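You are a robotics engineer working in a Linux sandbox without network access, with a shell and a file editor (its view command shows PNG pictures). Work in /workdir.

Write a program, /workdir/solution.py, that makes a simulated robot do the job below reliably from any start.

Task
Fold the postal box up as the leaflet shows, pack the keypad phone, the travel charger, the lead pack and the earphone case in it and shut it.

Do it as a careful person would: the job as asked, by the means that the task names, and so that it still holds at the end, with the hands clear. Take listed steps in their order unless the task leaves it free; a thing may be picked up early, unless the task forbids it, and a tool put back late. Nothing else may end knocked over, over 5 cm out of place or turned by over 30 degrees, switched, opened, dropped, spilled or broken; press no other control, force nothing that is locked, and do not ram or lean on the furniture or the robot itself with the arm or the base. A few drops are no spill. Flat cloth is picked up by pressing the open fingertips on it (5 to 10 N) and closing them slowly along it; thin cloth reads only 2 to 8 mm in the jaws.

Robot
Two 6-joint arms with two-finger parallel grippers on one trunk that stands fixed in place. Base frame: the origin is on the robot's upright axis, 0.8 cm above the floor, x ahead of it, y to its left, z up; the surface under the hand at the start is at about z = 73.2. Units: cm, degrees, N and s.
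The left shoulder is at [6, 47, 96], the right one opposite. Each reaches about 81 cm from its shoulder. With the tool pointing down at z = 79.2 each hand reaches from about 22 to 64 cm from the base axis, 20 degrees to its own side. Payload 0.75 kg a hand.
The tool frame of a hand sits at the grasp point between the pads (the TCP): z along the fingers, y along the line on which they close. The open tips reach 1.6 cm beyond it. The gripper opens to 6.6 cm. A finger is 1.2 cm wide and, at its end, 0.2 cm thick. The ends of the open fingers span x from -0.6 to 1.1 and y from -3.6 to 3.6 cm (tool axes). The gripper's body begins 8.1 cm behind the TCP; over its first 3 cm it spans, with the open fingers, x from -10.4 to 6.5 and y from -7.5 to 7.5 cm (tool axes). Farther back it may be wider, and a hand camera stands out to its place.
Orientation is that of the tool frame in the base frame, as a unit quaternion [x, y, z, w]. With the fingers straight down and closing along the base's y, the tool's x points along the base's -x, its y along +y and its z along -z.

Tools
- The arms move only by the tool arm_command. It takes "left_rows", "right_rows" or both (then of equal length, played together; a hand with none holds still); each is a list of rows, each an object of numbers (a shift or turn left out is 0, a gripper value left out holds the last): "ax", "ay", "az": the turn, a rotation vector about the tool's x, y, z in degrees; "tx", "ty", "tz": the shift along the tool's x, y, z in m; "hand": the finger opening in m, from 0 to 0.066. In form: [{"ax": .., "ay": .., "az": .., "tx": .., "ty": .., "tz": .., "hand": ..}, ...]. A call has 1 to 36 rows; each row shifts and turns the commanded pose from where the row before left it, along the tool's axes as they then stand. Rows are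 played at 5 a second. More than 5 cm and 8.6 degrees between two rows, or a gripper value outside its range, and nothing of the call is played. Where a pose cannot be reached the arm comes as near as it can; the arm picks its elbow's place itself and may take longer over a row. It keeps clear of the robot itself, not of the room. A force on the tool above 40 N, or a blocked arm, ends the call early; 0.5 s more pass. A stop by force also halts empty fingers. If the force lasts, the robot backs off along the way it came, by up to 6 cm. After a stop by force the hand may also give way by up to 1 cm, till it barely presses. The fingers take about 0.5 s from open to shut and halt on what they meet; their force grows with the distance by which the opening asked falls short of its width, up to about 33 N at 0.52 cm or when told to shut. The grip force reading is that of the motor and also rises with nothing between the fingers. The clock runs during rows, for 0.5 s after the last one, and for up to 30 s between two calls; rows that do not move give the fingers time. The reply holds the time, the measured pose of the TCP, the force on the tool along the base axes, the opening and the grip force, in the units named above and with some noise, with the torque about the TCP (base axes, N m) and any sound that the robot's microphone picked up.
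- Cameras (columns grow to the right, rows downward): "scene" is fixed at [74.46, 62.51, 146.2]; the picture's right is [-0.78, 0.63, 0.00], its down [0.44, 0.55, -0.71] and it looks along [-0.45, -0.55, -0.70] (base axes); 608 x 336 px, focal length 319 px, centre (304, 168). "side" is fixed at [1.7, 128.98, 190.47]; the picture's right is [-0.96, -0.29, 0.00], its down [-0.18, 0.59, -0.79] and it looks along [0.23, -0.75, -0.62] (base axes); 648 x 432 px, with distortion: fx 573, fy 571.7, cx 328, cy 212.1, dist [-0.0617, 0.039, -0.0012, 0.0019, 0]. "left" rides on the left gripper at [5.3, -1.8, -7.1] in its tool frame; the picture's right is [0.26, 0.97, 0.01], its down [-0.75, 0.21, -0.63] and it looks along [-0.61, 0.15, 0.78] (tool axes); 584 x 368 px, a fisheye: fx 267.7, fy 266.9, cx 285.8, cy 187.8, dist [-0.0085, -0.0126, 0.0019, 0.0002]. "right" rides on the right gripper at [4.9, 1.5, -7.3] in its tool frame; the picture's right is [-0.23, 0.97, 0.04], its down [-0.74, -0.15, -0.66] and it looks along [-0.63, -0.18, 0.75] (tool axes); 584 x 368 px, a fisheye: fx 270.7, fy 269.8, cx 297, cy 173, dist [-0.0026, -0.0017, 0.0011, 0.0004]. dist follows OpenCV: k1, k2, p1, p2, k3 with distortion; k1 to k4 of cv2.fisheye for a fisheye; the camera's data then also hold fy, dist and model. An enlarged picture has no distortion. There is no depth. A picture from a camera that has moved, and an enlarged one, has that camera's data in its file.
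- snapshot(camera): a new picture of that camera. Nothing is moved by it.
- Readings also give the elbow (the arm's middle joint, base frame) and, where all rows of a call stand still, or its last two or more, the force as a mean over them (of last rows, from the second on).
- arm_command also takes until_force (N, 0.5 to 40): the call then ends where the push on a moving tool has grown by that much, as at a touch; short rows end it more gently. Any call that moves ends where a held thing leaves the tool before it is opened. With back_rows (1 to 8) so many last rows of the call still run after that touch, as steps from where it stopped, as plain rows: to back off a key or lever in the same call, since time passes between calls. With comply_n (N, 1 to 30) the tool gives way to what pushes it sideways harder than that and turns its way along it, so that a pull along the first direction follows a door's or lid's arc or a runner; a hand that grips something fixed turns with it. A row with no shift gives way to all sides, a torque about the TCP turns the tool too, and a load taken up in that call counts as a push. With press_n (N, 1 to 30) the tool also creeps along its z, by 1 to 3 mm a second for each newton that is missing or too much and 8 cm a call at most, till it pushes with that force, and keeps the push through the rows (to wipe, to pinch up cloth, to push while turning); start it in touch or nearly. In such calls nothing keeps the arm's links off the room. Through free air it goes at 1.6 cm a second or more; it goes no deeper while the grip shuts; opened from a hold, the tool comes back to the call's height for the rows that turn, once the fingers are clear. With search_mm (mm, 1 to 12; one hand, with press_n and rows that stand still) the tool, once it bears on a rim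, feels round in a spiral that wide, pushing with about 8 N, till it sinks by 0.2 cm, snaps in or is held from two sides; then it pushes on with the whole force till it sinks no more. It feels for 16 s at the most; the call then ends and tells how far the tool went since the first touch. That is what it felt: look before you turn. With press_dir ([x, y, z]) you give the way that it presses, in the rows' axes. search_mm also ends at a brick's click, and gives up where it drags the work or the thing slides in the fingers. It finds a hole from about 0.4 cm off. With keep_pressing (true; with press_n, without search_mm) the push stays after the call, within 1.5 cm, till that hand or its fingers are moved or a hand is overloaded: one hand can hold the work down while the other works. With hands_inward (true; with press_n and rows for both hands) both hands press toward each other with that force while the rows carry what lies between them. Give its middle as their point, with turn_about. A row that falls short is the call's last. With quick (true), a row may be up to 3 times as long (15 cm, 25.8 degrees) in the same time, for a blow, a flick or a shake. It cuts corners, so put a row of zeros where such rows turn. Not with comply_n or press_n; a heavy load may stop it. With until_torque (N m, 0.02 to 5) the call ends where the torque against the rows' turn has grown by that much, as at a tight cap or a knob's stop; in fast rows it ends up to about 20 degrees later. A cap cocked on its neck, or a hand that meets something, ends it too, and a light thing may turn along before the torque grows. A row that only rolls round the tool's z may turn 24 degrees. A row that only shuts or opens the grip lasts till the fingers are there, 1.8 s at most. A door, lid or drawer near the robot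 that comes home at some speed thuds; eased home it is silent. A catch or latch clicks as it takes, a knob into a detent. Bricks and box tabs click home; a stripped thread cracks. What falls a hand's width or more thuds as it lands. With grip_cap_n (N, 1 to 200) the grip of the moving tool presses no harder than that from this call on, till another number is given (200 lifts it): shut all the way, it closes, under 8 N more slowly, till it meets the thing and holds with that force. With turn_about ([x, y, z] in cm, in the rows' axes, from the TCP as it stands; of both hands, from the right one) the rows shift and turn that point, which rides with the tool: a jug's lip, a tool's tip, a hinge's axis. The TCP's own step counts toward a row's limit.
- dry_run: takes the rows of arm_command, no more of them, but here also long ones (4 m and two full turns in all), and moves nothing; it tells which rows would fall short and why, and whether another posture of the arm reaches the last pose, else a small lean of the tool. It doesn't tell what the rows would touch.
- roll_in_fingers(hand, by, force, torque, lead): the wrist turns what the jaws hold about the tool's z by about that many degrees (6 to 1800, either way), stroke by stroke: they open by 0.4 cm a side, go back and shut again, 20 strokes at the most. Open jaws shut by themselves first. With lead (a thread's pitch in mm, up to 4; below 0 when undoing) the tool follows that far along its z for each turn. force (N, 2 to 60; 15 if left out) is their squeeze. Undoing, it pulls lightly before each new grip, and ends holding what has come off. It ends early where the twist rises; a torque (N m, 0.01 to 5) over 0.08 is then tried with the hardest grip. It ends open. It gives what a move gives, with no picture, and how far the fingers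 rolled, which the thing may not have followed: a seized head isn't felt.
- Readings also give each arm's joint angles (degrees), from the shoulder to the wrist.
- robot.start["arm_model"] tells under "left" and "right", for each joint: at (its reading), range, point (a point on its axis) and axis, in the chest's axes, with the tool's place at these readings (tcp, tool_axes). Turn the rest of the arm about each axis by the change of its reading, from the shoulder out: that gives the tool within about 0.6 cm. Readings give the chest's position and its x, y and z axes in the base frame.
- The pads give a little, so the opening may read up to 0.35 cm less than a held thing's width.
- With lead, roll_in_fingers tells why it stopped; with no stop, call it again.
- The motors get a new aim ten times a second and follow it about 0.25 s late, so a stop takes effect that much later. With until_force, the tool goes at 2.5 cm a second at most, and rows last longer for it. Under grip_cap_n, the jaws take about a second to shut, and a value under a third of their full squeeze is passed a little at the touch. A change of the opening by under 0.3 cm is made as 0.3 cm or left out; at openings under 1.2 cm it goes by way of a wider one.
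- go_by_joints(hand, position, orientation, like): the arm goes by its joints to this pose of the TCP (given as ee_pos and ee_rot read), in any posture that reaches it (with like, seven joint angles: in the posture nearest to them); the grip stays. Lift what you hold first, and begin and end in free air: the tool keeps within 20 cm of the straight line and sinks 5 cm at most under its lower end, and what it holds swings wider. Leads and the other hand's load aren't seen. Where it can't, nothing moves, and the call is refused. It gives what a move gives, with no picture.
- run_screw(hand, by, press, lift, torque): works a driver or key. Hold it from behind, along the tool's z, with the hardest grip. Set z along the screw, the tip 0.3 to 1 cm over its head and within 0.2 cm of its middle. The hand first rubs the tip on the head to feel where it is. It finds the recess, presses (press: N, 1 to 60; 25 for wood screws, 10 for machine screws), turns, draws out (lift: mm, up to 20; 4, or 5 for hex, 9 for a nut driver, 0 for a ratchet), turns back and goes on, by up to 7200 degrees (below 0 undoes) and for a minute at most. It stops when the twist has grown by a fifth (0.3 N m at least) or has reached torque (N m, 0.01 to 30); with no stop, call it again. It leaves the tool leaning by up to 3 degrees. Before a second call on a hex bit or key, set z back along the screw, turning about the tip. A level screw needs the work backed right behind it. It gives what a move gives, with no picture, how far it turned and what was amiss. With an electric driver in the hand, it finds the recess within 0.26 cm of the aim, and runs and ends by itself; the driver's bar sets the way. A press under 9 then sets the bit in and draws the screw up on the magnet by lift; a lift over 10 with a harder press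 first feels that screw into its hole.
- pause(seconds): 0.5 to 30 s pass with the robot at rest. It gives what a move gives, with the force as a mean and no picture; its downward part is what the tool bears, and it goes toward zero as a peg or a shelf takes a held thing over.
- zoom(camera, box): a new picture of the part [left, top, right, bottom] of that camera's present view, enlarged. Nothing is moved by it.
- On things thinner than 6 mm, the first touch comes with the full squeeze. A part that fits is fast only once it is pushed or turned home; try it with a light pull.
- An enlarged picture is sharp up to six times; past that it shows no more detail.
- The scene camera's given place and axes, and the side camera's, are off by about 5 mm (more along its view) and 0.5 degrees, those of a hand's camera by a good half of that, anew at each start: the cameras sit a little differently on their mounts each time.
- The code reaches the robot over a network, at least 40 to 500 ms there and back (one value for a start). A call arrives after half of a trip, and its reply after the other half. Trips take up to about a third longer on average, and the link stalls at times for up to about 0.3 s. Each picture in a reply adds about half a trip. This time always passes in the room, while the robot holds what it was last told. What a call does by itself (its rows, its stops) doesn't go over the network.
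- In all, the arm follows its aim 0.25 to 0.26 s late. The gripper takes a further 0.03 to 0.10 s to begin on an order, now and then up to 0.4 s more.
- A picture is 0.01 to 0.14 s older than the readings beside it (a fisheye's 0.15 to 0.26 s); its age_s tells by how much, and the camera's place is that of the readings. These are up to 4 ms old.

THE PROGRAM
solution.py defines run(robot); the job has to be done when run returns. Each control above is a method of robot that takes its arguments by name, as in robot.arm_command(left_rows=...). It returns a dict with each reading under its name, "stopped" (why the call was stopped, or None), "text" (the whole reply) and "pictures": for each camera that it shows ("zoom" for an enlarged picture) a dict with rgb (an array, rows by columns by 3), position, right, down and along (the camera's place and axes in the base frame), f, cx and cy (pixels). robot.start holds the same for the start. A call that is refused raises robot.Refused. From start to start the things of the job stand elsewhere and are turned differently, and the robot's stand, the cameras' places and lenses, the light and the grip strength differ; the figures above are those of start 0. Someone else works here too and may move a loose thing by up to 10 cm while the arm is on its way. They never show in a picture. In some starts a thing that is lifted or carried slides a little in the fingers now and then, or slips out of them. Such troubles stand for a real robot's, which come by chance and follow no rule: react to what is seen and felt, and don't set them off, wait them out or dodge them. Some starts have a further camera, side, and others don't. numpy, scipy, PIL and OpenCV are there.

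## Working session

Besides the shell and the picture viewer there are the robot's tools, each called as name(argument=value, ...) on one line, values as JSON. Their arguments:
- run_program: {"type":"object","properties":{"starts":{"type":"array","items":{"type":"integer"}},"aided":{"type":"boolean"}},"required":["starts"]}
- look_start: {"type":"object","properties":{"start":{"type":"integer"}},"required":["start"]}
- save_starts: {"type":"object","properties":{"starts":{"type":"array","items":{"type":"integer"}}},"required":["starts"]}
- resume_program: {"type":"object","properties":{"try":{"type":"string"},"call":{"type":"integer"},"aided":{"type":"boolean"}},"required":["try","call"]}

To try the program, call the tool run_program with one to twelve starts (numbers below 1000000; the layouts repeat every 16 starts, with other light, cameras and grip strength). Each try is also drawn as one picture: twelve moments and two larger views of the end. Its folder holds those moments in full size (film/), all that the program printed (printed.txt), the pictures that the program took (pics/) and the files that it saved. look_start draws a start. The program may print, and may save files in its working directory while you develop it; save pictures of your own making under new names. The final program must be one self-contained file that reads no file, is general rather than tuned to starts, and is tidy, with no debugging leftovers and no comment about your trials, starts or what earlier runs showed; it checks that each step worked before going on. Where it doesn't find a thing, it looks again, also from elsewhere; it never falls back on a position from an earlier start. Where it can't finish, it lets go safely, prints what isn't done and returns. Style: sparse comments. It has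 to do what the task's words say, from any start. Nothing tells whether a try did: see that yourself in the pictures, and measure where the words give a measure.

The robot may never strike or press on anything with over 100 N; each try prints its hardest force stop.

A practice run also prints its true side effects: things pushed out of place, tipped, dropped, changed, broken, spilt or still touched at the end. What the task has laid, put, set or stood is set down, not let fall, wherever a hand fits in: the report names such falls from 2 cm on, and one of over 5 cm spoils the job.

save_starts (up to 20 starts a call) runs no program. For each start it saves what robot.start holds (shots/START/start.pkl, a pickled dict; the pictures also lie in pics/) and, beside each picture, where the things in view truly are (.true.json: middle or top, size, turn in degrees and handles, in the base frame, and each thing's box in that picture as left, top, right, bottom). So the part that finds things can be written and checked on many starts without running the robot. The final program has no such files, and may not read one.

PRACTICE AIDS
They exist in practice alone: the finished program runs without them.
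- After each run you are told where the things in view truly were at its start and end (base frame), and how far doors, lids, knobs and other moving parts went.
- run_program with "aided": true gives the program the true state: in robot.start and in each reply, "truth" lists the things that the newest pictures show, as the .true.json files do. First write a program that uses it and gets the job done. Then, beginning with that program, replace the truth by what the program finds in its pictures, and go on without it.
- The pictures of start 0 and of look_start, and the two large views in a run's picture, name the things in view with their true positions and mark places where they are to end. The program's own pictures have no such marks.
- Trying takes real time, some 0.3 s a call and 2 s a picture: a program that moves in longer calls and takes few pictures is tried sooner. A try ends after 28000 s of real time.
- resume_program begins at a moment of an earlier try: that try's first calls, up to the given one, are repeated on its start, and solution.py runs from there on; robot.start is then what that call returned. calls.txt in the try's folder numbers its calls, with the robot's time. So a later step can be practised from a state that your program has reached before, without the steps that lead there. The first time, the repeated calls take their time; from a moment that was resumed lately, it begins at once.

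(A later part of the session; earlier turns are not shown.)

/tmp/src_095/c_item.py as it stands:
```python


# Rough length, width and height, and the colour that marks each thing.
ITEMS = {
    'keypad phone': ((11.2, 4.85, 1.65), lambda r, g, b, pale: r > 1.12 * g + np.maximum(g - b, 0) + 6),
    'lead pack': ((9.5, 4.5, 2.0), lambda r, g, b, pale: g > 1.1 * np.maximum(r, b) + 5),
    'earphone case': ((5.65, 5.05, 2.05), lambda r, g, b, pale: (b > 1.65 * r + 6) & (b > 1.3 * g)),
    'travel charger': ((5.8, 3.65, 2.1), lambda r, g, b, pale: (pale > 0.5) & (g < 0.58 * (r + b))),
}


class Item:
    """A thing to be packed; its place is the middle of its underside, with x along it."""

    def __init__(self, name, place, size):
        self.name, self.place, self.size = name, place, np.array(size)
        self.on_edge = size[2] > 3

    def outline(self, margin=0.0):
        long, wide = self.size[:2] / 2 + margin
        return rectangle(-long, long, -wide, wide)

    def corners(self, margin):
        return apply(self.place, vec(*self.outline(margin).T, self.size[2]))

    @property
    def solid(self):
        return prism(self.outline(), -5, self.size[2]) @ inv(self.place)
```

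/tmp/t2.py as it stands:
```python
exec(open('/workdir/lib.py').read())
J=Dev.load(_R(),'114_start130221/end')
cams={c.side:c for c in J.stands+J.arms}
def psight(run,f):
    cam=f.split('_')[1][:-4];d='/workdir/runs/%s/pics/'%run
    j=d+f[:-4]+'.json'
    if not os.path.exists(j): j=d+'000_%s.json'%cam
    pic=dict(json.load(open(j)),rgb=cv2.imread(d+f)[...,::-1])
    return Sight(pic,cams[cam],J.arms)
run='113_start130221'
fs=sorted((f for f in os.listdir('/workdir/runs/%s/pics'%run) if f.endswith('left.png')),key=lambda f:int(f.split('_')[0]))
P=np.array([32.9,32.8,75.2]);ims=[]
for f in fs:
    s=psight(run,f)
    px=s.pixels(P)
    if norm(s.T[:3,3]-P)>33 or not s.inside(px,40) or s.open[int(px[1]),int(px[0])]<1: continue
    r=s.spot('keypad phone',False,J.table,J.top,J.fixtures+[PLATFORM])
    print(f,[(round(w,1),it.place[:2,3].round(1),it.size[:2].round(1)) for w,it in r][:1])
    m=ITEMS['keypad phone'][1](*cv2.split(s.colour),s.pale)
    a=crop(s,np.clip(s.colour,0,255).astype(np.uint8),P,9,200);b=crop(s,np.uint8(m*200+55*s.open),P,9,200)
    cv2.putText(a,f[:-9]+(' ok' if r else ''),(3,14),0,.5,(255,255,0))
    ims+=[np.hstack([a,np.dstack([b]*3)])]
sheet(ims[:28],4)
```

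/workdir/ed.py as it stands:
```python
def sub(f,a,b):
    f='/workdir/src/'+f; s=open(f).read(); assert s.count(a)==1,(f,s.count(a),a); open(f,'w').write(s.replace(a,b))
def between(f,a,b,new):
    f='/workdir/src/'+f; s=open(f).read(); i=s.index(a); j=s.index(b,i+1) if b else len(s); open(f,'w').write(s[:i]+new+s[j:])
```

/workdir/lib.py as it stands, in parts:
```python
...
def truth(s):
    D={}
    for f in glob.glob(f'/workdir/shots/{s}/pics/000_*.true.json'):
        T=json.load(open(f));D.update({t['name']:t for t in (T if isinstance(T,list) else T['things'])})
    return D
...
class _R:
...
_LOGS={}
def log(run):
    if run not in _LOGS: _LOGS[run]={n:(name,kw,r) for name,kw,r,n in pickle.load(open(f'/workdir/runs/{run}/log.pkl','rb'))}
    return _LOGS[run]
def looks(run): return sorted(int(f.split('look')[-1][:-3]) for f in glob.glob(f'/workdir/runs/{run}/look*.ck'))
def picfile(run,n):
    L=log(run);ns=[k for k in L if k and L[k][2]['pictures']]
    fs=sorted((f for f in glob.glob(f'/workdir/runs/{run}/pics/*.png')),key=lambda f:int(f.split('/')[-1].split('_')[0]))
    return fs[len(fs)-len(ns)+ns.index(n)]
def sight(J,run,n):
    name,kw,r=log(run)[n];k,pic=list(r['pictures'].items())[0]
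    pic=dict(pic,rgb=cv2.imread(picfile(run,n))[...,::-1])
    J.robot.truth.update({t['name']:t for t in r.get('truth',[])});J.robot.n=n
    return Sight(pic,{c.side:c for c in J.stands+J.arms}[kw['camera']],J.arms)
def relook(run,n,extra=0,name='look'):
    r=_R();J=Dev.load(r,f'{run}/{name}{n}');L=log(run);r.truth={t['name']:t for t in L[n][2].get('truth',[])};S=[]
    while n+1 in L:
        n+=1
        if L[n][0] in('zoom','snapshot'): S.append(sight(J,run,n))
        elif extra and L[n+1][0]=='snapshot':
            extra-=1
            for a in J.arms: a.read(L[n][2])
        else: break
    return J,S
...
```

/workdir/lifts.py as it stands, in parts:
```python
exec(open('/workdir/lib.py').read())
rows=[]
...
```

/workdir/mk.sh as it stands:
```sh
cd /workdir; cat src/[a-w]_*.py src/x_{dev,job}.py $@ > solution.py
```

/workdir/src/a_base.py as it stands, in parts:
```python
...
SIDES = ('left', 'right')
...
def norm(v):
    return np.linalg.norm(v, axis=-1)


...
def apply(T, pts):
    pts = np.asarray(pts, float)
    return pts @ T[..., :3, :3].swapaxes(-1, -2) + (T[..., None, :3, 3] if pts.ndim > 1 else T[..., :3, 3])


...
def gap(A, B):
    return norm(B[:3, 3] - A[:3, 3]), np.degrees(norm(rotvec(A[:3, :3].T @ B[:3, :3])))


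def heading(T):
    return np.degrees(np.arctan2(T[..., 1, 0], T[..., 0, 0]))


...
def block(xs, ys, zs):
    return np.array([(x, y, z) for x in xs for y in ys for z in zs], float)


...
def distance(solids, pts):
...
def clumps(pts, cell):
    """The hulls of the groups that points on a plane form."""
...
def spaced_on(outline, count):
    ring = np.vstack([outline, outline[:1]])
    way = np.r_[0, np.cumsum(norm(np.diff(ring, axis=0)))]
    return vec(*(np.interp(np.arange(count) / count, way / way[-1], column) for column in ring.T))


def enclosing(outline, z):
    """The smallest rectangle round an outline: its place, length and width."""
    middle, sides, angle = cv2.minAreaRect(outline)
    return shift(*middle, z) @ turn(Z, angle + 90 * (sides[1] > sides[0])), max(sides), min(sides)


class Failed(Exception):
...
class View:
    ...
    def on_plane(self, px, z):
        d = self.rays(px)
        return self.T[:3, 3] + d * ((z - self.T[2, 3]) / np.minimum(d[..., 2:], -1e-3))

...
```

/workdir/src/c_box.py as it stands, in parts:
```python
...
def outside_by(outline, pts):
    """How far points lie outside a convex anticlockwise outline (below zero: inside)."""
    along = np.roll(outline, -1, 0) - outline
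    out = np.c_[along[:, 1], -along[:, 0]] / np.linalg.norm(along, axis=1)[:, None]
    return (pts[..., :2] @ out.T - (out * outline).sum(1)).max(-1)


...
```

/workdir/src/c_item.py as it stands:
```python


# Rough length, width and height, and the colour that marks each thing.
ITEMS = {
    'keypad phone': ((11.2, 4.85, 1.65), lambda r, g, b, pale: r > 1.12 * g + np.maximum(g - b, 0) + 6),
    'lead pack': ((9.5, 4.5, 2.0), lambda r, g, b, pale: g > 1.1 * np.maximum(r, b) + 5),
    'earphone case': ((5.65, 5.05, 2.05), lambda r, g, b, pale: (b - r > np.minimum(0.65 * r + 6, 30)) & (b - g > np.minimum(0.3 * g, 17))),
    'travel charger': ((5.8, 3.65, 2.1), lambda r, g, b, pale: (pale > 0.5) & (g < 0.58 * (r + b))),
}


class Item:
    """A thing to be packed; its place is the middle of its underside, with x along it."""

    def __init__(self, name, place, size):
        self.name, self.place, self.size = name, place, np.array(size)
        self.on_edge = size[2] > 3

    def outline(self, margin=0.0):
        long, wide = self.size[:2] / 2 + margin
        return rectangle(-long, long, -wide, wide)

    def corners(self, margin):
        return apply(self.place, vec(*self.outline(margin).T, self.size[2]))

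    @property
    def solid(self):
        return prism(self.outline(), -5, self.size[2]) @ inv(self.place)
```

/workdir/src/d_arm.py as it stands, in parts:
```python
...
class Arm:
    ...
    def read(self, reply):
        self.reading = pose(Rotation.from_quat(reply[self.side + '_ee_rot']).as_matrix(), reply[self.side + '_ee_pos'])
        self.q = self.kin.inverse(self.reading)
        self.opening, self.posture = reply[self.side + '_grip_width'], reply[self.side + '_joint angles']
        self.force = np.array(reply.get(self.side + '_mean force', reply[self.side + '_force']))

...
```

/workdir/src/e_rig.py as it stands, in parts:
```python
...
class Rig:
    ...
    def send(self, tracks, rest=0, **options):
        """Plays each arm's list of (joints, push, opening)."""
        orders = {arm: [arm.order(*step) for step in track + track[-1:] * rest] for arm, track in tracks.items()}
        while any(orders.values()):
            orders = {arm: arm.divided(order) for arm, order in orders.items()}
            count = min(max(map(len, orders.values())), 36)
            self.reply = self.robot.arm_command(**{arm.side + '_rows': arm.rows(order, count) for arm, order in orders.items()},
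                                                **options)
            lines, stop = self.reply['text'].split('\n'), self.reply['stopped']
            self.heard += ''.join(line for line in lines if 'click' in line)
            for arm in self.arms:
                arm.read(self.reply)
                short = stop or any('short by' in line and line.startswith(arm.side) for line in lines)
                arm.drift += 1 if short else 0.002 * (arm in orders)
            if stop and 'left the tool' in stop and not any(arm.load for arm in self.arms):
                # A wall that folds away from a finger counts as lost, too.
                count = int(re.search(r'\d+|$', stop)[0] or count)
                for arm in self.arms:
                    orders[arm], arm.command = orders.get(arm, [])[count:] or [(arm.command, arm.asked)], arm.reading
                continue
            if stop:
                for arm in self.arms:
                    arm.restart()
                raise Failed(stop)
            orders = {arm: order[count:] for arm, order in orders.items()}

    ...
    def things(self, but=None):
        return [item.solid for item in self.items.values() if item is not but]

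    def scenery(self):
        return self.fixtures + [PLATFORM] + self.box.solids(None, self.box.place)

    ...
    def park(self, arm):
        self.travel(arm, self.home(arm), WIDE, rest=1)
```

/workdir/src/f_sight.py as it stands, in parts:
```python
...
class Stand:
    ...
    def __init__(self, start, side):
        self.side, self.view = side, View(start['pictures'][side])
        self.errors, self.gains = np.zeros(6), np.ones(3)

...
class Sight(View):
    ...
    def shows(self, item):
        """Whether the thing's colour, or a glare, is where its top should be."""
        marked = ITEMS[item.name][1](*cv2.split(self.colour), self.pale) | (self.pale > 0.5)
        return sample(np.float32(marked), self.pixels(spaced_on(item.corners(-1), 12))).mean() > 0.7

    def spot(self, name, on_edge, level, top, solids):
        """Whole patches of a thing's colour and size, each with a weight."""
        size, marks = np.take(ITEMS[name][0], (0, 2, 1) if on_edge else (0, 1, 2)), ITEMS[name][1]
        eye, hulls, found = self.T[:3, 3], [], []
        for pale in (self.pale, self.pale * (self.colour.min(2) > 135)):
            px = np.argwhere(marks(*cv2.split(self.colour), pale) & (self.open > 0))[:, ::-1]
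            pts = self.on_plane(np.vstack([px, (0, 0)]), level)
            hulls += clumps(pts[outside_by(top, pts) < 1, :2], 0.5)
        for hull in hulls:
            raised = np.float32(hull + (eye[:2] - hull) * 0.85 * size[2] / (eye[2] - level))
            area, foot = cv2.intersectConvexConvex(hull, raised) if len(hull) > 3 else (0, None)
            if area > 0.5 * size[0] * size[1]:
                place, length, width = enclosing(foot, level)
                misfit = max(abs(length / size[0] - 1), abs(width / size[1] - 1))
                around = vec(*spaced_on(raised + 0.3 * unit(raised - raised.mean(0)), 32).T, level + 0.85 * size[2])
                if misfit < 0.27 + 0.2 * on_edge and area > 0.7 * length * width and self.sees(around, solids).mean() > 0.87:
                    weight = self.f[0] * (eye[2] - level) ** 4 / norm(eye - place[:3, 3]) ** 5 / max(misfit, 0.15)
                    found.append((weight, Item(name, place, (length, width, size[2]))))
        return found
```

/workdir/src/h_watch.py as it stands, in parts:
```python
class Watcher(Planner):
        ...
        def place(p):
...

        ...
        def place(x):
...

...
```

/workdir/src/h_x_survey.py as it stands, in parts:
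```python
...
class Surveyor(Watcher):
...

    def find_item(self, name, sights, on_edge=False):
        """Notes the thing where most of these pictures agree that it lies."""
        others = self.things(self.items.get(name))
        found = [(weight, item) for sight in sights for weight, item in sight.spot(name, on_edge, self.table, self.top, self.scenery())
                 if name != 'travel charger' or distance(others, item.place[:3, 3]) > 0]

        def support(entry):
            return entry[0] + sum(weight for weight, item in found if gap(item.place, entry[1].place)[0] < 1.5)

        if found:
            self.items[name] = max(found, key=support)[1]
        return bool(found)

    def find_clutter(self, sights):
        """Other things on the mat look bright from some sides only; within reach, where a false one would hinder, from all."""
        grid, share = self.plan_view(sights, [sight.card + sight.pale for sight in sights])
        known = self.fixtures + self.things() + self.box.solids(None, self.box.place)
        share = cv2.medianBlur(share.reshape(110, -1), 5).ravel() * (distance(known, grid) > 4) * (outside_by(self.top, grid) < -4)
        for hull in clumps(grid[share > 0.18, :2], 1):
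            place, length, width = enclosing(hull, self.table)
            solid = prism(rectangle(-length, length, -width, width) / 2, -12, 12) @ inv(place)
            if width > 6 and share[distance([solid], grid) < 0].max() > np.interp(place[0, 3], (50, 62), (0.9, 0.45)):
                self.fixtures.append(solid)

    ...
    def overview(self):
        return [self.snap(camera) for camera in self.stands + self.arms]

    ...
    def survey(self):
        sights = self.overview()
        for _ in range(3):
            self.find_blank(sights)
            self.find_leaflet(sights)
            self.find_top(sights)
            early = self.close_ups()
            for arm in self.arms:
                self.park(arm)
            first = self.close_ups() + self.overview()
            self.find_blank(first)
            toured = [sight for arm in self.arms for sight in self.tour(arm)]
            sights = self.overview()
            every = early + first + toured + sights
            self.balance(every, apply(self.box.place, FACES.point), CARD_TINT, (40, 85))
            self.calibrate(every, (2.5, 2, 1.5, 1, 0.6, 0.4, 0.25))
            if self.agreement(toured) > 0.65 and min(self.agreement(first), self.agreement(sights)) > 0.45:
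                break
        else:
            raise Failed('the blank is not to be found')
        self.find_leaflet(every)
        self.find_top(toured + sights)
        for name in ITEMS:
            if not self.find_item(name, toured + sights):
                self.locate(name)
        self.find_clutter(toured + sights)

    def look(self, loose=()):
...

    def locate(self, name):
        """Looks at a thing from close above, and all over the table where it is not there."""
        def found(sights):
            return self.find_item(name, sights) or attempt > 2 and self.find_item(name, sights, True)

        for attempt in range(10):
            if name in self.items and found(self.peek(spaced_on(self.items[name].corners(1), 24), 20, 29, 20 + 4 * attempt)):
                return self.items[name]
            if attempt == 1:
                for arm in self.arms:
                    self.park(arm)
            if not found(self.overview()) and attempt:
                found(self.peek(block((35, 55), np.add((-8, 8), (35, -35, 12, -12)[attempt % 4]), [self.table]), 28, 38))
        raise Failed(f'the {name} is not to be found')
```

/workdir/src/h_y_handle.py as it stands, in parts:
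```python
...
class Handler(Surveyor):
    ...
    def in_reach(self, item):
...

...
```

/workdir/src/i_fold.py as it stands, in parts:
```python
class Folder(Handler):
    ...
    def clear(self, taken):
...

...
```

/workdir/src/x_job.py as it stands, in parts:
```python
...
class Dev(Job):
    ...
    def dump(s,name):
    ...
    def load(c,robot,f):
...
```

View /tmp/o.png

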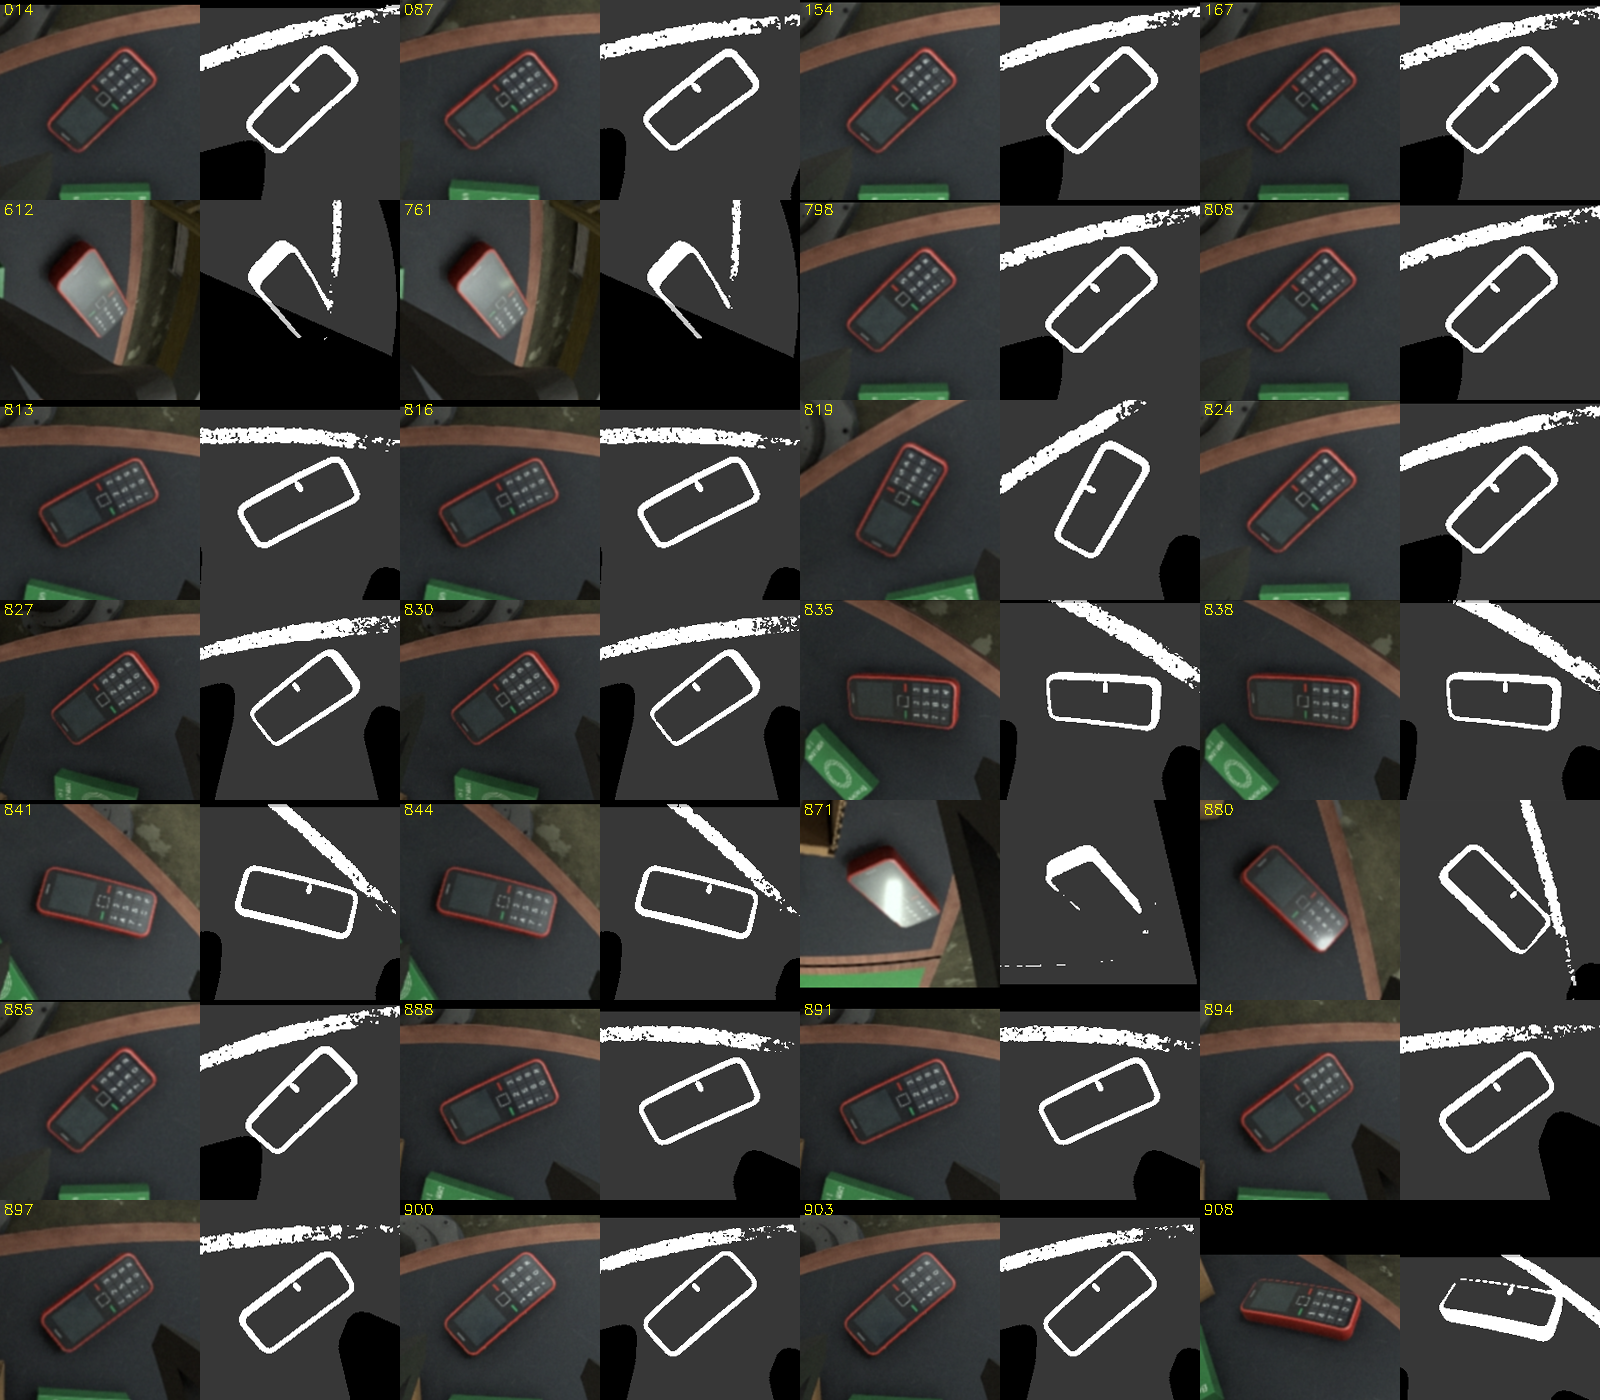

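```bash
cd /workdir && cat ed.py && python3 - <<'E'
exec(open('/workdir/ed.py').read())
E
cat > /tmp/t3.py <<'E'
src=open('/tmp/t2.py').read().split("fs=sorted")[0];exec(src)
for f in ('014_left.png','819_left.png','841_left.png','880_left.png','908_left.png'):
    s=psight(run,f);m=ITEMS['keypad phone'][1](*cv2.split(s.colour),s.pale)&(s.open>0)
    px=np.argwhere(m)[:,::-1];pts=s.on_plane(px,J.table);o=outside_by(J.top,pts);c=s.colour[m]
    for tag,k in (('rim',(o>-2.2)&(o<1)),('phone',(o<-4)&(norm(pts[:,:2]-(32.9,32.8))<8))):
        r,g,b=c[k].T;print(f,tag,k.sum(),np.median(c[k],0),'r/g',np.percentile(r/g,(10,50,90,99)),'(r-6-2(g-b))/g',np.percentile((r-6-2*np.maximum(g-b,0))/g,(10,50,90,99)))
    print('  clumps',[np.round(enclosing(h,0)[1:],1).tolist() for h in clumps(pts[o<1,:2],0.5) if len(h)>6])
E
python3 /tmp/t3.py; ls runs | tr '\n' ' ' | tail -c 2500; ls runs/*/log.pkl | wc -l
```

```text
def sub(f,a,b):
    f='/workdir/src/'+f; s=open(f).read(); assert s.count(a)==1,(f,s.count(a),a); open(f,'w').write(s.replace(a,b))
def between(f,a,b,new):
    f='/workdir/src/'+f; s=open(f).read(); i=s.index(a); j=s.index(b,i+1) if b else len(s); open(f,'w').write(s[:i]+new+s[j:])
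014_left.png rim 3814 [109.58  77.02  61.65] r/g [1.38 1.42 1.47 2.98] (r-6-2(g-b))/g [0.92 0.94 0.98 1.05]
014_left.png phone 1624 [90.25 49.15 46.62] r/g [1.41 1.77 2.23 2.54] (r-6-2(g-b))/g [1.21 1.57 1.95 2.24]
  clumps [[48.4, 18.5], [6.0, 1.1], [6.8, 1.2]]
819_left.png rim 2785 [111.99  78.24  62.96] r/g [1.37 1.43 1.5  2.68] (r-6-2(g-b))/g [0.91 0.95 0.98 1.02]
819_left.png phone 1469 [83.93 44.94 42.61] r/g [1.43 1.82 2.12 2.23] (r-6-2(g-b))/g [1.22 1.57 1.86 1.99]
  clumps [[30.6, 26.7]]
841_left.png rim 2282 [119.49  84.26  67.89] r/g [1.36 1.42 2.09 3.8 ] (r-6-2(g-b))/g [0.92 0.96 1.   1.36]
841_left.png phone 1661 [98.94 53.44 49.31] r/g [1.38 1.77 2.46 2.87] (r-6-2(g-b))/g [1.19 1.54 2.1  2.46]
  clumps [[15.5, 12.4], [0.6, 0.5], [23.8, 3.3]]
880_left.png rim 1506 [105.66  74.14  60.04] r/g [1.37 1.42 1.46 3.5 ] (r-6-2(g-b))/g [0.92 0.95 0.99 1.03]
880_left.png phone 1414 [84.58 45.44 42.86] r/g [1.34 1.77 3.   3.54] (r-6-2(g-b))/g [1.17 1.54 2.42 2.89]
  clumps [[19.9, 11.3], [13.5, 3.0]]
908_left.png rim 5514 [119.15  83.56  67.16] r/g [1.38 1.42 1.45 1.53] (r-6-2(g-b))/g [0.93 0.95 0.98 1.02]
908_left.png phone 2475 [81.33 33.89 28.5 ] r/g [1.41 2.55 3.61 3.86] (r-6-2(g-b))/g [1.19 2.11 2.9  3.12]
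  clumps [[25.4, 11.4], [12.3, 3.6]]
70_start6 071_start6 072_start17 072_start19 072_start21 072_start22 072_start24 072_start28 072_start31 072_start36 073_start19 073_start22 073_start24 073_start28 074_start18 074_start22 074_start28 075_start18 075_start22 075_start28 076_start22 076_start28 077_start22 078_start28 079_start28 081_start32 081_start34 081_start39 082_start39 083_start32 083_start34 083_start36 083_start39 084_start39 085_start34 086_start34 087_start101 087_start104 087_start105 087_start106 087_start107 087_start109 087_start97 087_start99 088_start11 089_start105 089_start107 089_start108 089_start109 089_start110 089_start111 089_start112 089_start114 089_start116 089_start118 090_start118 091_start118 092_start118 093_start129 093_start130 093_start131 093_start132 093_start133 093_start135 093_start136 093_start137 093_start138 093_start143 094_start135 094_start144 094_start146 094_start148 094_start149 094_start150 094_start151 094_start153 094_start155 094_start156 094_start157 094_start158 095_start148 096_start148 097_start160 097_start161 097_start162 097_start163 097_start164 097_start165 097_start166 097_start167 098_start166 099_start166 100_start166 101_start166 102_start168 102_start169 102_start170 102_start171 102_start172 102_start173 102_start174 102_start175 103_start1200 103_start1201 103_start1202 103_start1203 103_start1204 103_start1205 104_start1206 104_start1207 104_start1208 104_start1209 104_start1210 104_start1211 104_start1212 104_start1213 105_start1214 105_start1215 105_start1216 105_start1217 105_start1218 105_start1219 105_start1220 105_start1221 106_start1200 106_start1207 106_start1209 106_start1212 106_start1214 106_start1217 107_start11206 107_start12807 107_start2400 107_start3601 107_start4802 107_start6403 107_start8004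 107_start9605 108_start14408 108_start16009 108_start17610 108_start19211 108_start20812 108_start22413 108_start24014 108_start9605 109_start25615 109_start320000 109_start416001 109_start512002 109_start608003 109_start704004 109_start800006 109_start896007 110_start512002 110_start608003 110_start704004 110_start896007 111_start3203 111_start3204 111_start3205 111_start3207 111_start3208 111_start3210 111_start3212 111_start3214 112_start130000 112_start130017 112_start130034 112_start130051 112_start130068 112_start130085 112_start130102 112_start130119 113_start130136 113_start130153 113_start130170 113_start130187 113_start130204 113_start130221 113_start130238 113_start130255 114_start130221 114_start130255 184
```

```bash
cd /workdir && python3 - <<'E'
exec(open('/workdir/ed.py').read())
between('c_item.py','# Rough length','\n\n\nclass Item','''# Rough length, width and height, and the colour that marks each thing, taken loosely or strictly.
ITEMS = {
    'keypad phone': ((11.2, 4.85, 1.65), lambda r, g, b, pale, strict: r > (1.12 + 0.06 * strict) * g + (1 + strict) * np.maximum(g - b, 0) + 6),
    'lead pack': ((9.5, 4.5, 2.0), lambda r, g, b, pale, strict: g > (1.1 + 0.15 * strict) * np.maximum(r, b) + 5),
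    'earphone case': ((5.65, 5.05, 2.05), lambda r, g, b, pale, strict: (b - r > np.minimum(0.65 * r + 6, 30) + 8 * strict) & (b - g > np.minimum(0.3 * g, 17))),
    'travel charger': ((5.8, 3.65, 2.1), lambda r, g, b, pale, strict: (pale > 0.5) & (g < 0.58 * (r + b)) & (np.min([r, g, b], 0) > 135 * strict)),
}''')
sub('f_sight.py',"ITEMS[item.name][1](*cv2.split(self.colour), self.pale) |","ITEMS[item.name][1](*cv2.split(self.colour), self.pale, False) |")
sub('f_sight.py','''        for pale in (self.pale, self.pale * (self.colour.min(2) > 135)):
            px = np.argwhere(marks(*cv2.split(self.colour), pale) & (self.open > 0))[:, ::-1]''','''        for strict in (False, True):
            px = np.argwhere(marks(*cv2.split(self.colour), self.pale, strict) & (self.open > 0))[:, ::-1]''')
E
cat > /tmp/t4.py <<'E'
exec(open('/workdir/lib.py').read())
import collections
runs=sorted(r.split('/')[-2] for r in glob.glob('/workdir/runs/*/log.pkl') if r.split('/')[-2][:3] in ('094','097','102','103','104','111'))[int(sys.argv[1])::2]
base=dict(ITEMS);out=[]
for run in runs:
    L=log(run);lk=looks(run)
    if not lk: continue
    fs=sorted((f for f in glob.glob(f'/workdir/runs/{run}/pics/*.png')),key=lambda f:int(f.split('/')[-1].split('_')[0]))
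    ns=[k for k in L if k and L[k][2]['pictures']]
    picfile=lambda run,n: fs[len(fs)-len(ns)+ns.index(n)]
    cur=None;cnt=0
    for n in ns:
        if L[n][0]!='snapshot': continue
        cam=L[n][1]['camera']
        peek=L[n-1][0]=='arm_command' and cam in SIDES
        if not peek and cam in SIDES and n%5: continue
        k=max([x for x in lk if x<n] or lk[:1])
        if k!=cur: r=_R();r.truth={};J=Dev.load(r,f'{run}/look{k}');cur=k
        for a in J.arms: a.read(L[n][2])
        s=sight(J,run,n);T={t['name']:t for t in L[n][2].get('truth',[])}
        for name in base:
            t=T.get(name);res=[]
            for st in (False,True):
                ITEMS[name]=(base[name][0],lambda r,g,b,p,strict: base[name][1](r,g,b,p,st)&(not strict))
                res.append([(w,it.place[:2,3],heading(it.place),it.size[:2]) for w,it in s.spot(name,False,J.table,J.top,J.scenery())])
            c=apply(J.off,t['centre']) if t else None
            out.append((run,n,cam,peek,name,t and (c[:2],t['yaw'],t['size'],norm(c-s.T[:3,3])),res))
    _LOGS.clear()
pickle.dump(out,open('/tmp/it%s.pkl'%sys.argv[1],'wb'));print(len(runs),len(out))
E
export OMP_NUM_THREADS=1 OPENBLAS_NUM_THREADS=1; (timeout 570 python3 /tmp/t4.py 0 | tail -3 & timeout 570 python3 /tmp/t4.py 1 | tail -3; wait)
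```

```text
Traceback (most recent call last):
  File "/tmp/t4.py", line 19, in <module>
    for a in J.arms: a.read(L[n][2])
                     ~~~~~~^^^^^^^^^
  File "/workdir/src/d_arm.py", line 56, in read
    self.reading = pose(Rotation.from_quat(reply[self.side + '_ee_rot']).as_matrix(), reply[self.side + '_ee_pos'])
                                           ~~~~~^^^^^^^^^^^^^^^^^^^^^^^
KeyError: 'left_ee_rot'
Traceback (most recent call last):
  File "/tmp/t4.py", line 19, in <module>
    for a in J.arms: a.read(L[n][2])
                     ~~~~~~^^^^^^^^^
  File "/workdir/src/d_arm.py", line 56, in read
    self.reading = pose(Rotation.from_quat(reply[self.side + '_ee_rot']).as_matrix(), reply[self.side + '_ee_pos'])
                                           ~~~~~^^^^^^^^^^^^^^^^^^^^^^^
KeyError: 'left_ee_rot'
```

```bash
cd /workdir && sed -i "s/for a in J.arms: a.read(L\[n\]\[2\])/for a in J.arms: a.read(L[next(x for x in range(n,-1,-1) if x in L and 'left_ee_rot' in L[x][2])][2])/; s/peek=L\[n-1\]\[0\]/peek=n-1 in L and L[n-1][0]/" /tmp/t4.py
export OMP_NUM_THREADS=1 OPENBLAS_NUM_THREADS=1; (timeout 570 python3 /tmp/t4.py 0 | tail -3 & timeout 570 python3 /tmp/t4.py 1 | tail -3; wait)
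cat > /tmp/t5.py <<'E'
import pickle,numpy as np,collections
np.set_printoptions(precision=2,suppress=True,linewidth=200)
D=sum((pickle.load(open('/tmp/it%d.pkl'%i,'rb')) for i in (0,1)),[])
for name in sorted({d[4] for d in D}):
    cnt=collections.Counter();E=[[],[]];F=[[],[]];diff=[]
    for run,n,cam,peek,nm,t,res in D:
        if nm!=name or not t: continue
        good=[[c for c in r if np.linalg.norm(c[1]-t[0])<2.5] for r in res]
        for k in (0,1):
            F[k]+=[(run,n,cam,round(c[0],1),c[1].round().tolist()) for c in res[k] if np.linalg.norm(c[1]-t[0])>=4]
        if t[3]<32 and peek:
            cnt[bool(good[0]),bool(good[1])]+=1
            for k in (0,1):
                E[k]+=[(np.linalg.norm(c[1]-t[0]),abs((c[2]-t[1])%180-90),c[3][0]-t[2][1],c[3][1]-t[2][0]) for c in good[k][:1]]
    print(name,dict(cnt))
    for k in (0,1):
        e=np.array(E[k]);print('  ',k,'med',np.median(e,0),'95',np.percentile(abs(e),95,0),'false',len(F[k]),F[k][:6])
E
python3 /tmp/t5.py
```

```text
13 5104
13 5092
earphone case {(False, False): 222, (True, True): 226, (False, True): 1, (True, False): 3}
   0 med [ 0.24  0.49 -0.23 -0.17] 95 [0.63 2.06 0.63 0.74] false 0 []
   1 med [ 0.25  0.52 -0.33 -0.28] 95 [0.66 1.92 0.79 1.  ] false 0 []
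keypad phone {(False, False): 270, (True, True): 157, (False, True): 6, (True, False): 12}
   0 med [0.22 0.29 0.31 0.24] 95 [0.43 0.9  0.83 0.41] false 0 []
   1 med [0.21 0.28 0.18 0.14] 95 [0.47 0.94 0.88 0.41] false 0 []
lead pack {(False, False): 252, (True, True): 185, (False, True): 3, (True, False): 1}
   0 med [0.25 0.3  0.34 0.27] 95 [0.47 0.78 0.47 0.41] false 0 []
   1 med [0.26 0.33 0.22 0.17] 95 [0.5  0.81 0.39 0.32] false 0 []
travel charger {(True, True): 146, (False, False): 216, (False, True): 5, (True, False): 44}
   0 med [ 0.28  0.39 -0.24 -0.  ] 95 [0.77 1.35 1.66 0.5 ] false 100 [('094_start148', 1395, 'left', np.float64(23.9), [30.0, 9.0]), ('094_start148', 1402, 'side', np.float64(12.5), [32.0, 10.0]), ('094_start148', 1496, 'right', np.float64(18.1), [28.0, -4.0]), ('094_start148', 1498, 'right', np.float64(21.8), [28.0, -4.0]), ('094_start148', 1498, 'right', np.float64(62.9), [41.0, -3.0]), ('097_start160', 844, 'right', np.float64(0.5), [63.0, 40.0])]
   1 med [ 0.46  0.37 -1.04 -0.26] 95 [1.22 1.2  2.46 0.8 ] false 19 [('102_start174', 124, 'left', np.float64(59.7), [45.0, 36.0]), ('102_start174', 868, 'left', np.float64(64.0), [43.0, 42.0]), ('111_start3205', 580, 'left', np.float64(1.3), [34.0, 42.0]), ('094_start157', 870, 'left', np.float64(2.0), [33.0, 33.0]), ('097_start165', 49, 'right', np.float64(0.7), [35.0, 28.0]), ('097_start165', 560, 'side', np.float64(14.9), [32.0, 42.0])]
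```

```bash
cd /workdir && python3 - <<'E'
exec(open('/workdir/ed.py').read())
between('h_x_survey.py','    def find_item(','    def find_clutter','''    def find_item(self, name, sights, on_edge=False, misled=()):
        """Notes the thing where most of these pictures agree that it lies; a place that has misled counts less."""
        others = self.things(self.items.get(name))
        found = [(weight ** 0.5, item) for sight in sights for weight, item in sight.spot(name, on_edge, self.table, self.top, self.scenery())
                 if name != 'travel charger' or distance(others, item.place[:3, 3]) > 0]

        def support(entry):
            own, place = entry[0], entry[1].place
            doubts = sum(gap(other, place)[0] < 4 for other in misled)
            return (own + sum(weight for weight, item in found if gap(item.place, place)[0] < 1.5)) * 0.2 ** doubts

        if found:
            self.items[name] = max(found, key=support)[1]
        return bool(found)

''')
sub('h_x_survey.py','def find_clutter(self, sights):','def find_clutter(self, sights, things):')
sub('h_x_survey.py','known = self.fixtures + self.things() + self.box','known = self.fixtures + things + self.box')
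sub('h_x_survey.py','''        self.find_clutter(toured + sights)
''','''        # From afar, other white things can pass for the charger.
        rough = self.items['travel charger']
        genuine = gap(rough.place, self.locate(rough.name).place)[0] < 12
        self.find_clutter(toured + sights, self.things() + [rough.solid] * int(genuine))
''')
between('h_x_survey.py','    def locate(',None,'''    def locate(self, name):
        """Looks at a thing from close above, and all over the table where it is not there."""
        def found(sights, misled=()):
            return self.find_item(name, sights, False, misled) or attempt > 2 and self.find_item(name, sights, True, misled)

        tried = []
        for attempt in range(10):
            if name in self.items:
                if found(self.peek(spaced_on(self.items[name].corners(1), 24), 20, 29, 20 + 4 * attempt)):
                    return self.items[name]
                tried.append(self.items[name].place)
            if attempt == 1:
                for arm in self.arms:
                    self.park(arm)
            part = block((35, 55), np.add((-8, 8), (35, -35, 12, -12)[attempt % 4]), [self.table])
            found(self.overview() + (self.peek(part, 28, 38) if attempt else []), tried)
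        raise Failed(f'the {name} is not to be found')
''')
E
cat > /tmp/m.py <<'E'
def main(robot):
    J=Dev(robot)
    J.survey();J.dump('end')
    for f in J.fixtures[1:]:
        g=block(np.arange(110),np.arange(-80,80),[J.table+1]);m=g[distance([f],g)<0];print('fixture',m.min(0)[:2],m.max(0)[:2])
    for name in ITEMS:
        t=robot.truth.get(name)
        if t: print('rough',name,(apply(J.off,t['centre'])-J.items[name].place[:3,3])[:2].round(1))
    for name in ITEMS:
        try:
            it=J.locate(name);print('  reach',J.in_reach(it),'fixture gap %.1f'%distance(J.fixtures,it.place[:3,3]+Z))
        except Failed as e: print('FAILED',e)
E
bash mk.sh /tmp/m.py
```

```text
(no output)
```

run_program(starts=[130255,130221,240000,240017,240034,240051,240068,240085,240102,240119,240136,240153], aided=true)

```text
start 130255: the program ran to its end; ended at 166 s after 81 calls; force stops 0; side effects: none; picture: runs/115_start130255/film.png
truly, at the start (base frame, cm): postal box middle [41.8, 1.7, 73.6], turned -175.0 degrees; keypad phone middle [50.8, -39.0, 74.3], turned 10.0 degrees; postal box inside top [41.8, 1.6, 73.8], turned -175.0 degrees; travel charger middle [63.0, -38.6, 74.5], turned -13.0 degrees; lead pack middle [32.0, 31.6, 74.4], turned 36.0 degrees; earphone case middle [43.0, 35.3, 74.5], turned 10.0 degrees; postal box inner wall middle [40.3, 18.3, 73.6], turned to -0.0 degrees (shut 90.0, open 0.0); postal box wall top middle [40.6, 15.6, 73.6], turned to -0.0 degrees (shut 90.0, open 0.0); postal box front wall middle [40.8, 12.8, 73.6], turned to -0.0 degrees (shut 90.0, open 0.0); postal box right front ear middle [27.2, 11.8, 73.6], turned to -0.0 degrees (shut 90.0, open 0.0); postal box lid middle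 [43.7, -19.9, 73.6], turned to 0.0 degrees (shut 90.0, open 0.0); postal box right lid wing middle [31.1, -21.3, 73.6], turned to 0.0 degrees (shut 90.0, open 0.0); postal box back wall middle [42.7, -9.3, 73.6], turned to -0.0 degrees (shut 90.0, open 0.0); postal box right back ear middle [29.2, -10.5, 73.6], turned to 0.0 degrees (shut 90.0, open 0.0); postal box lid flap middle [44.6, -30.0, 73.6], turned to 0.0 degrees (shut 90.0, open 0.0); postal box left front ear middle [54.3, 14.1, 73.6], turned to -0.0 degrees (shut 90.0, open 0.0)
truly, at the end (base frame, cm): postal box middle [41.8, 1.7, 73.6], turned -175.0 degrees; keypad phone middle [50.8, -39.0, 74.3], turned 10.0 degrees; postal box inside top [41.8, 1.6, 73.8], turned -175.0 degrees; travel charger middle [63.0, -38.6, 74.5], turned -13.0 degrees; lead pack middle [32.0, 31.6, 74.4], turned 36.0 degrees; earphone case middle [43.0, 35.3, 74.5], turned 10.0 degrees; postal box lid flap middle [44.6, -30.0, 73.6], turned to 0.0 degrees (shut 90.0, open 0.0); postal box inner wall middle [40.3, 18.3, 73.6], turned to -0.0 degrees (shut 90.0, open 0.0); postal box left lid wing middle [56.2, -19.1, 73.6], turned to 0.0 degrees (shut 90.0, open 0.0); postal box wall top middle [40.6, 15.6, 73.6], turned to -0.0 degrees (shut 90.0, open 0.0); postal box lid middle [43.7, -19.9, 73.6], turned to 0.0 degrees (shut 90.0, open 0.0); postal box front wall middle [40.8, 12.8, 73.6], turned to -0.0 degrees (shut 90.0, open 0.0); postal box left front ear middle [54.3, 14.1, 73.6], turned to -0.0 degrees (shut 90.0, open 0.0); brown tape roll middle [89.3, -48.5, 75.9], turned 110.0 degrees; postal box right front ear middle [27.2, 11.8, 73.6], turned to -0.0 degrees (shut 90.0, open 0.0); postal box right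 lid wing middle [31.1, -21.3, 73.6], turned to 0.0 degrees (shut 90.0, open 0.0)
truly, parts that move: postal box inner wall turns from 90 (shut) to 0 (open) degrees: -0 at the start, -0 to -0 on the way, -0 at the end; postal box wall top turns from 90 (shut) to 0 (open) degrees: -0 at the start, -0 to -0 on the way, -0 at the end; postal box front wall turns from 90 (shut) to 0 (open) degrees: -0 at the start, -0 to -0 on the way, -0 at the end; postal box right front ear turns from 90 (shut) to 0 (open) degrees: -0 at the start, -0 to -0 on the way, -0 at the end; postal box lid turns from 90 (shut) to 0 (open) degrees: 0 at the start, 0 to 0 on the way, 0 at the end; postal box right lid wing turns from 90 (shut) to 0 (open) degrees: 0 at the start, 0 to 0 on the way, 0 at the end; postal box back wall turns from 90 (shut) to 0 (open) degrees: -0 at the start, -0 to -0 on the way, -0 at the end; postal box right back ear turns from 90 (shut) to 0 (open) degrees: 0 at the start, 0 to 0 on the way, 0 at the end

start 130221: the program ran to its end; ended at 166 s after 81 calls; force stops 0; side effects: none; picture: runs/115_start130221/film.png
truly, at the start (base frame, cm): postal box middle [38.6, -0.5, 73.7], turned 170.0 degrees; keypad phone middle [32.9, 32.8, 74.4], turned -156.0 degrees; postal box inside top [38.6, -0.7, 73.9], turned 170.0 degrees; travel charger middle [53.8, -32.4, 74.6], turned -40.0 degrees; lead pack middle [43.9, 28.9, 74.5], turned -20.0 degrees; earphone case middle [35.8, -41.4, 74.7], turned 174.0 degrees; postal box inner wall middle [41.4, 15.9, 73.7], turned to -0.0 degrees (shut 90.0, open 0.0); postal box lid middle [35.0, -21.9, 73.7], turned to 0.0 degrees (shut 90.0, open 0.0); postal box wall top middle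 [41.0, 13.2, 73.7], turned to -0.0 degrees (shut 90.0, open 0.0); postal box front wall middle [40.5, 10.5, 73.7], turned to -0.0 degrees (shut 90.0, open 0.0); postal box back wall middle [36.8, -11.5, 73.7], turned to -0.0 degrees (shut 90.0, open 0.0); postal box right front ear middle [27.1, 12.9, 73.7], turned to -0.0 degrees (shut 90.0, open 0.0); postal box left lid wing middle [47.4, -24.3, 73.7], turned to 0.0 degrees (shut 90.0, open 0.0); postal box lid flap middle [33.3, -31.9, 73.7], turned to 0.0 degrees (shut 90.0, open 0.0); postal box left back ear middle [50.2, -13.7, 73.7], turned to 0.0 degrees (shut 90.0, open 0.0); postal box right lid wing middle [22.5, -20.1, 73.7], turned to 0.0 degrees (shut 90.0, open 0.0)
truly, at the end (base frame, cm): postal box middle [38.6, -0.5, 73.7], turned 170.0 degrees; keypad phone middle [32.9, 32.8, 74.4], turned -156.0 degrees; postal box inside top [38.6, -0.7, 73.9], turned 170.0 degrees; travel charger middle [53.8, -32.4, 74.6], turned -40.0 degrees; lead pack middle [43.9, 28.9, 74.5], turned -20.0 degrees; earphone case middle [35.8, -41.4, 74.7], turned 174.0 degrees; postal box inner wall middle [41.4, 15.9, 73.7], turned to -0.0 degrees (shut 90.0, open 0.0); postal box wall top middle [41.0, 13.2, 73.7], turned to -0.0 degrees (shut 90.0, open 0.0); postal box left lid wing middle [47.4, -24.3, 73.7], turned to 0.0 degrees (shut 90.0, open 0.0); postal box front wall middle [40.5, 10.5, 73.7], turned to -0.0 degrees (shut 90.0, open 0.0); leaflet middle [74.3, -21.4, 86.9], turned -98.0 degrees; postal box right front ear middle [27.1, 12.9, 73.7], turned to -0.0 degrees (shut 90.0, open 0.0); postal box left front ear middle [53.9, 8.3, 73.7], turned to -0.0 degrees (shut 90.0, open 0.0); postal box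 left back ear middle [50.2, -13.7, 73.7], turned to 0.0 degrees (shut 90.0, open 0.0); postal box lid flap middle [33.3, -31.9, 73.7], turned to 0.0 degrees (shut 90.0, open 0.0); postal box lid middle [35.0, -21.9, 73.7], turned to 0.0 degrees (shut 90.0, open 0.0)
truly, parts that move: postal box inner wall turns from 90 (shut) to 0 (open) degrees: -0 at the start, -0 to -0 on the way, -0 at the end; postal box lid turns from 90 (shut) to 0 (open) degrees: 0 at the start, 0 to 0 on the way, 0 at the end; postal box wall top turns from 90 (shut) to 0 (open) degrees: -0 at the start, -0 to -0 on the way, -0 at the end; postal box front wall turns from 90 (shut) to 0 (open) degrees: -0 at the start, -0 to -0 on the way, -0 at the end; postal box back wall turns from 90 (shut) to 0 (open) degrees: -0 at the start, -0 to -0 on the way, -0 at the end; postal box right front ear turns from 90 (shut) to 0 (open) degrees: -0 at the start, -0 to -0 on the way, -0 at the end; postal box left lid wing turns from 90 (shut) to 0 (open) degrees: 0 at the start, 0 to 0 on the way, 0 at the end; postal box lid flap turns from 90 (shut) to 0 (open) degrees: 0 at the start, 0 to 0 on the way, 0 at the end

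start 240000: the program ran to its end; ended at 151 s after 81 calls; force stops 0; side effects: none; picture: runs/115_start240000/film.png
truly, at the start (base frame, cm): postal box middle [42.2, -13.6, 73.3], turned -3.0 degrees; keypad phone middle [62.6, 30.7, 74.0], turned 178.0 degrees; postal box inside top [42.3, -13.4, 73.5], turned -3.0 degrees; travel charger middle [32.8, 31.3, 74.2], turned -72.0 degrees; lead pack middle [48.9, -38.0, 74.2], turned -176.0 degrees; earphone case middle [39.4, -38.6, 74.2], turned 81.0 degrees; postal box left lid wing middle [30.9, 9.1, 73.3], turned to 0.0 degrees (shut 90.0, open 0.0); postal box lid middle [43.5, 8.1, 73.3], turned to 0.0 degrees (shut 90.0, open 0.0); postal box left back ear middle [29.3, -1.8, 73.3], turned to 0.0 degrees (shut 90.0, open 0.0); postal box back wall middle [42.9, -2.5, 73.3], turned to -0.0 degrees (shut 90.0, open 0.0); postal box lid flap middle [44.1, 18.2, 73.3], turned to 0.0 degrees (shut 90.0, open 0.0); postal box left side middle [28.6, -12.8, 73.3], turned to 0.0 degrees (shut 90.0, open 0.0); postal box right lid wing middle [56.1, 7.7, 73.3], turned to 0.0 degrees (shut 90.0, open 0.0); postal box inner wall middle [41.3, -30.2, 73.3], turned to -0.0 degrees (shut 90.0, open 0.0); postal box right back ear middle [56.4, -3.3, 73.3], turned to 0.0 degrees (shut 90.0, open 0.0); postal box wall top middle [41.5, -27.5, 73.3], turned to -0.0 degrees (shut 90.0, open 0.0)
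truly, at the end (base frame, cm): postal box middle [42.2, -13.6, 73.3], turned -3.0 degrees; keypad phone middle [62.6, 30.7, 74.0], turned 178.0 degrees; postal box inside top [42.3, -13.4, 73.5], turned -3.0 degrees; travel charger middle [32.8, 31.3, 74.2], turned -72.0 degrees; lead pack middle [48.9, -38.0, 74.2], turned -176.0 degrees; earphone case middle [39.4, -38.6, 74.2], turned 81.0 degrees; postal box inner wall middle [41.3, -30.2, 73.3], turned to -0.0 degrees (shut 90.0, open 0.0); postal box wall top middle [41.5, -27.5, 73.3], turned to -0.0 degrees (shut 90.0, open 0.0); postal box front wall middle [41.6, -24.7, 73.3], turned to -0.0 degrees (shut 90.0, open 0.0); postal box lid flap middle [44.1, 18.2, 73.3], turned to 0.0 degrees (shut 90.0, open 0.0); postal box left front ear middle [28.0, -24.1, 73.3], turned to -0.0 degrees (shut 90.0, open 0.0); postal box right front ear middle [55.2, -25.6, 73.3], turned to -0.0 degrees (shut 90.0, open 0.0); postal box left side middle [28.6, -12.8, 73.3], turned to 0.0 degrees (shut 90.0, open 0.0); postal box lid middle [43.5, 8.1, 73.3], turned to 0.0 degrees (shut 90.0, open 0.0); postal box right side middle [55.8, -14.4, 73.3], turned to 0.0 degrees (shut 90.0, open 0.0); postal box left lid wing middle [30.9, 9.1, 73.3], turned to 0.0 degrees (shut 90.0, open 0.0)
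truly, parts that move: postal box left lid wing turns from 90 (shut) to 0 (open) degrees: 0 at the start, 0 to 0 on the way, 0 at the end; postal box lid turns from 90 (shut) to 0 (open) degrees: 0 at the start, 0 to 0 on the way, 0 at the end; postal box left back ear turns from 90 (shut) to 0 (open) degrees: 0 at the start, 0 to 0 on the way, 0 at the end; postal box back wall turns from 90 (shut) to 0 (open) degrees: -0 at the start, -0 to -0 on the way, -0 at the end; postal box lid flap turns from 90 (shut) to 0 (open) degrees: 0 at the start, 0 to 0 on the way, 0 at the end; postal box left side turns from 90 (shut) to 0 (open) degrees: 0 at the start, 0 to 0 on the way, 0 at the end; postal box right lid wing turns from 90 (shut) to 0 (open) degrees: 0 at the start, 0 to 0 on the way, 0 at the end; postal box inner wall turns from 90 (shut) to 0 (open) degrees: -0 at the start, -0 to -0 on the way, -0 at the end

start 240017: the program ran to its end; ended at 148 s after 81 calls; force stops 0; side effects: none; picture: runs/115_start240017/film.png
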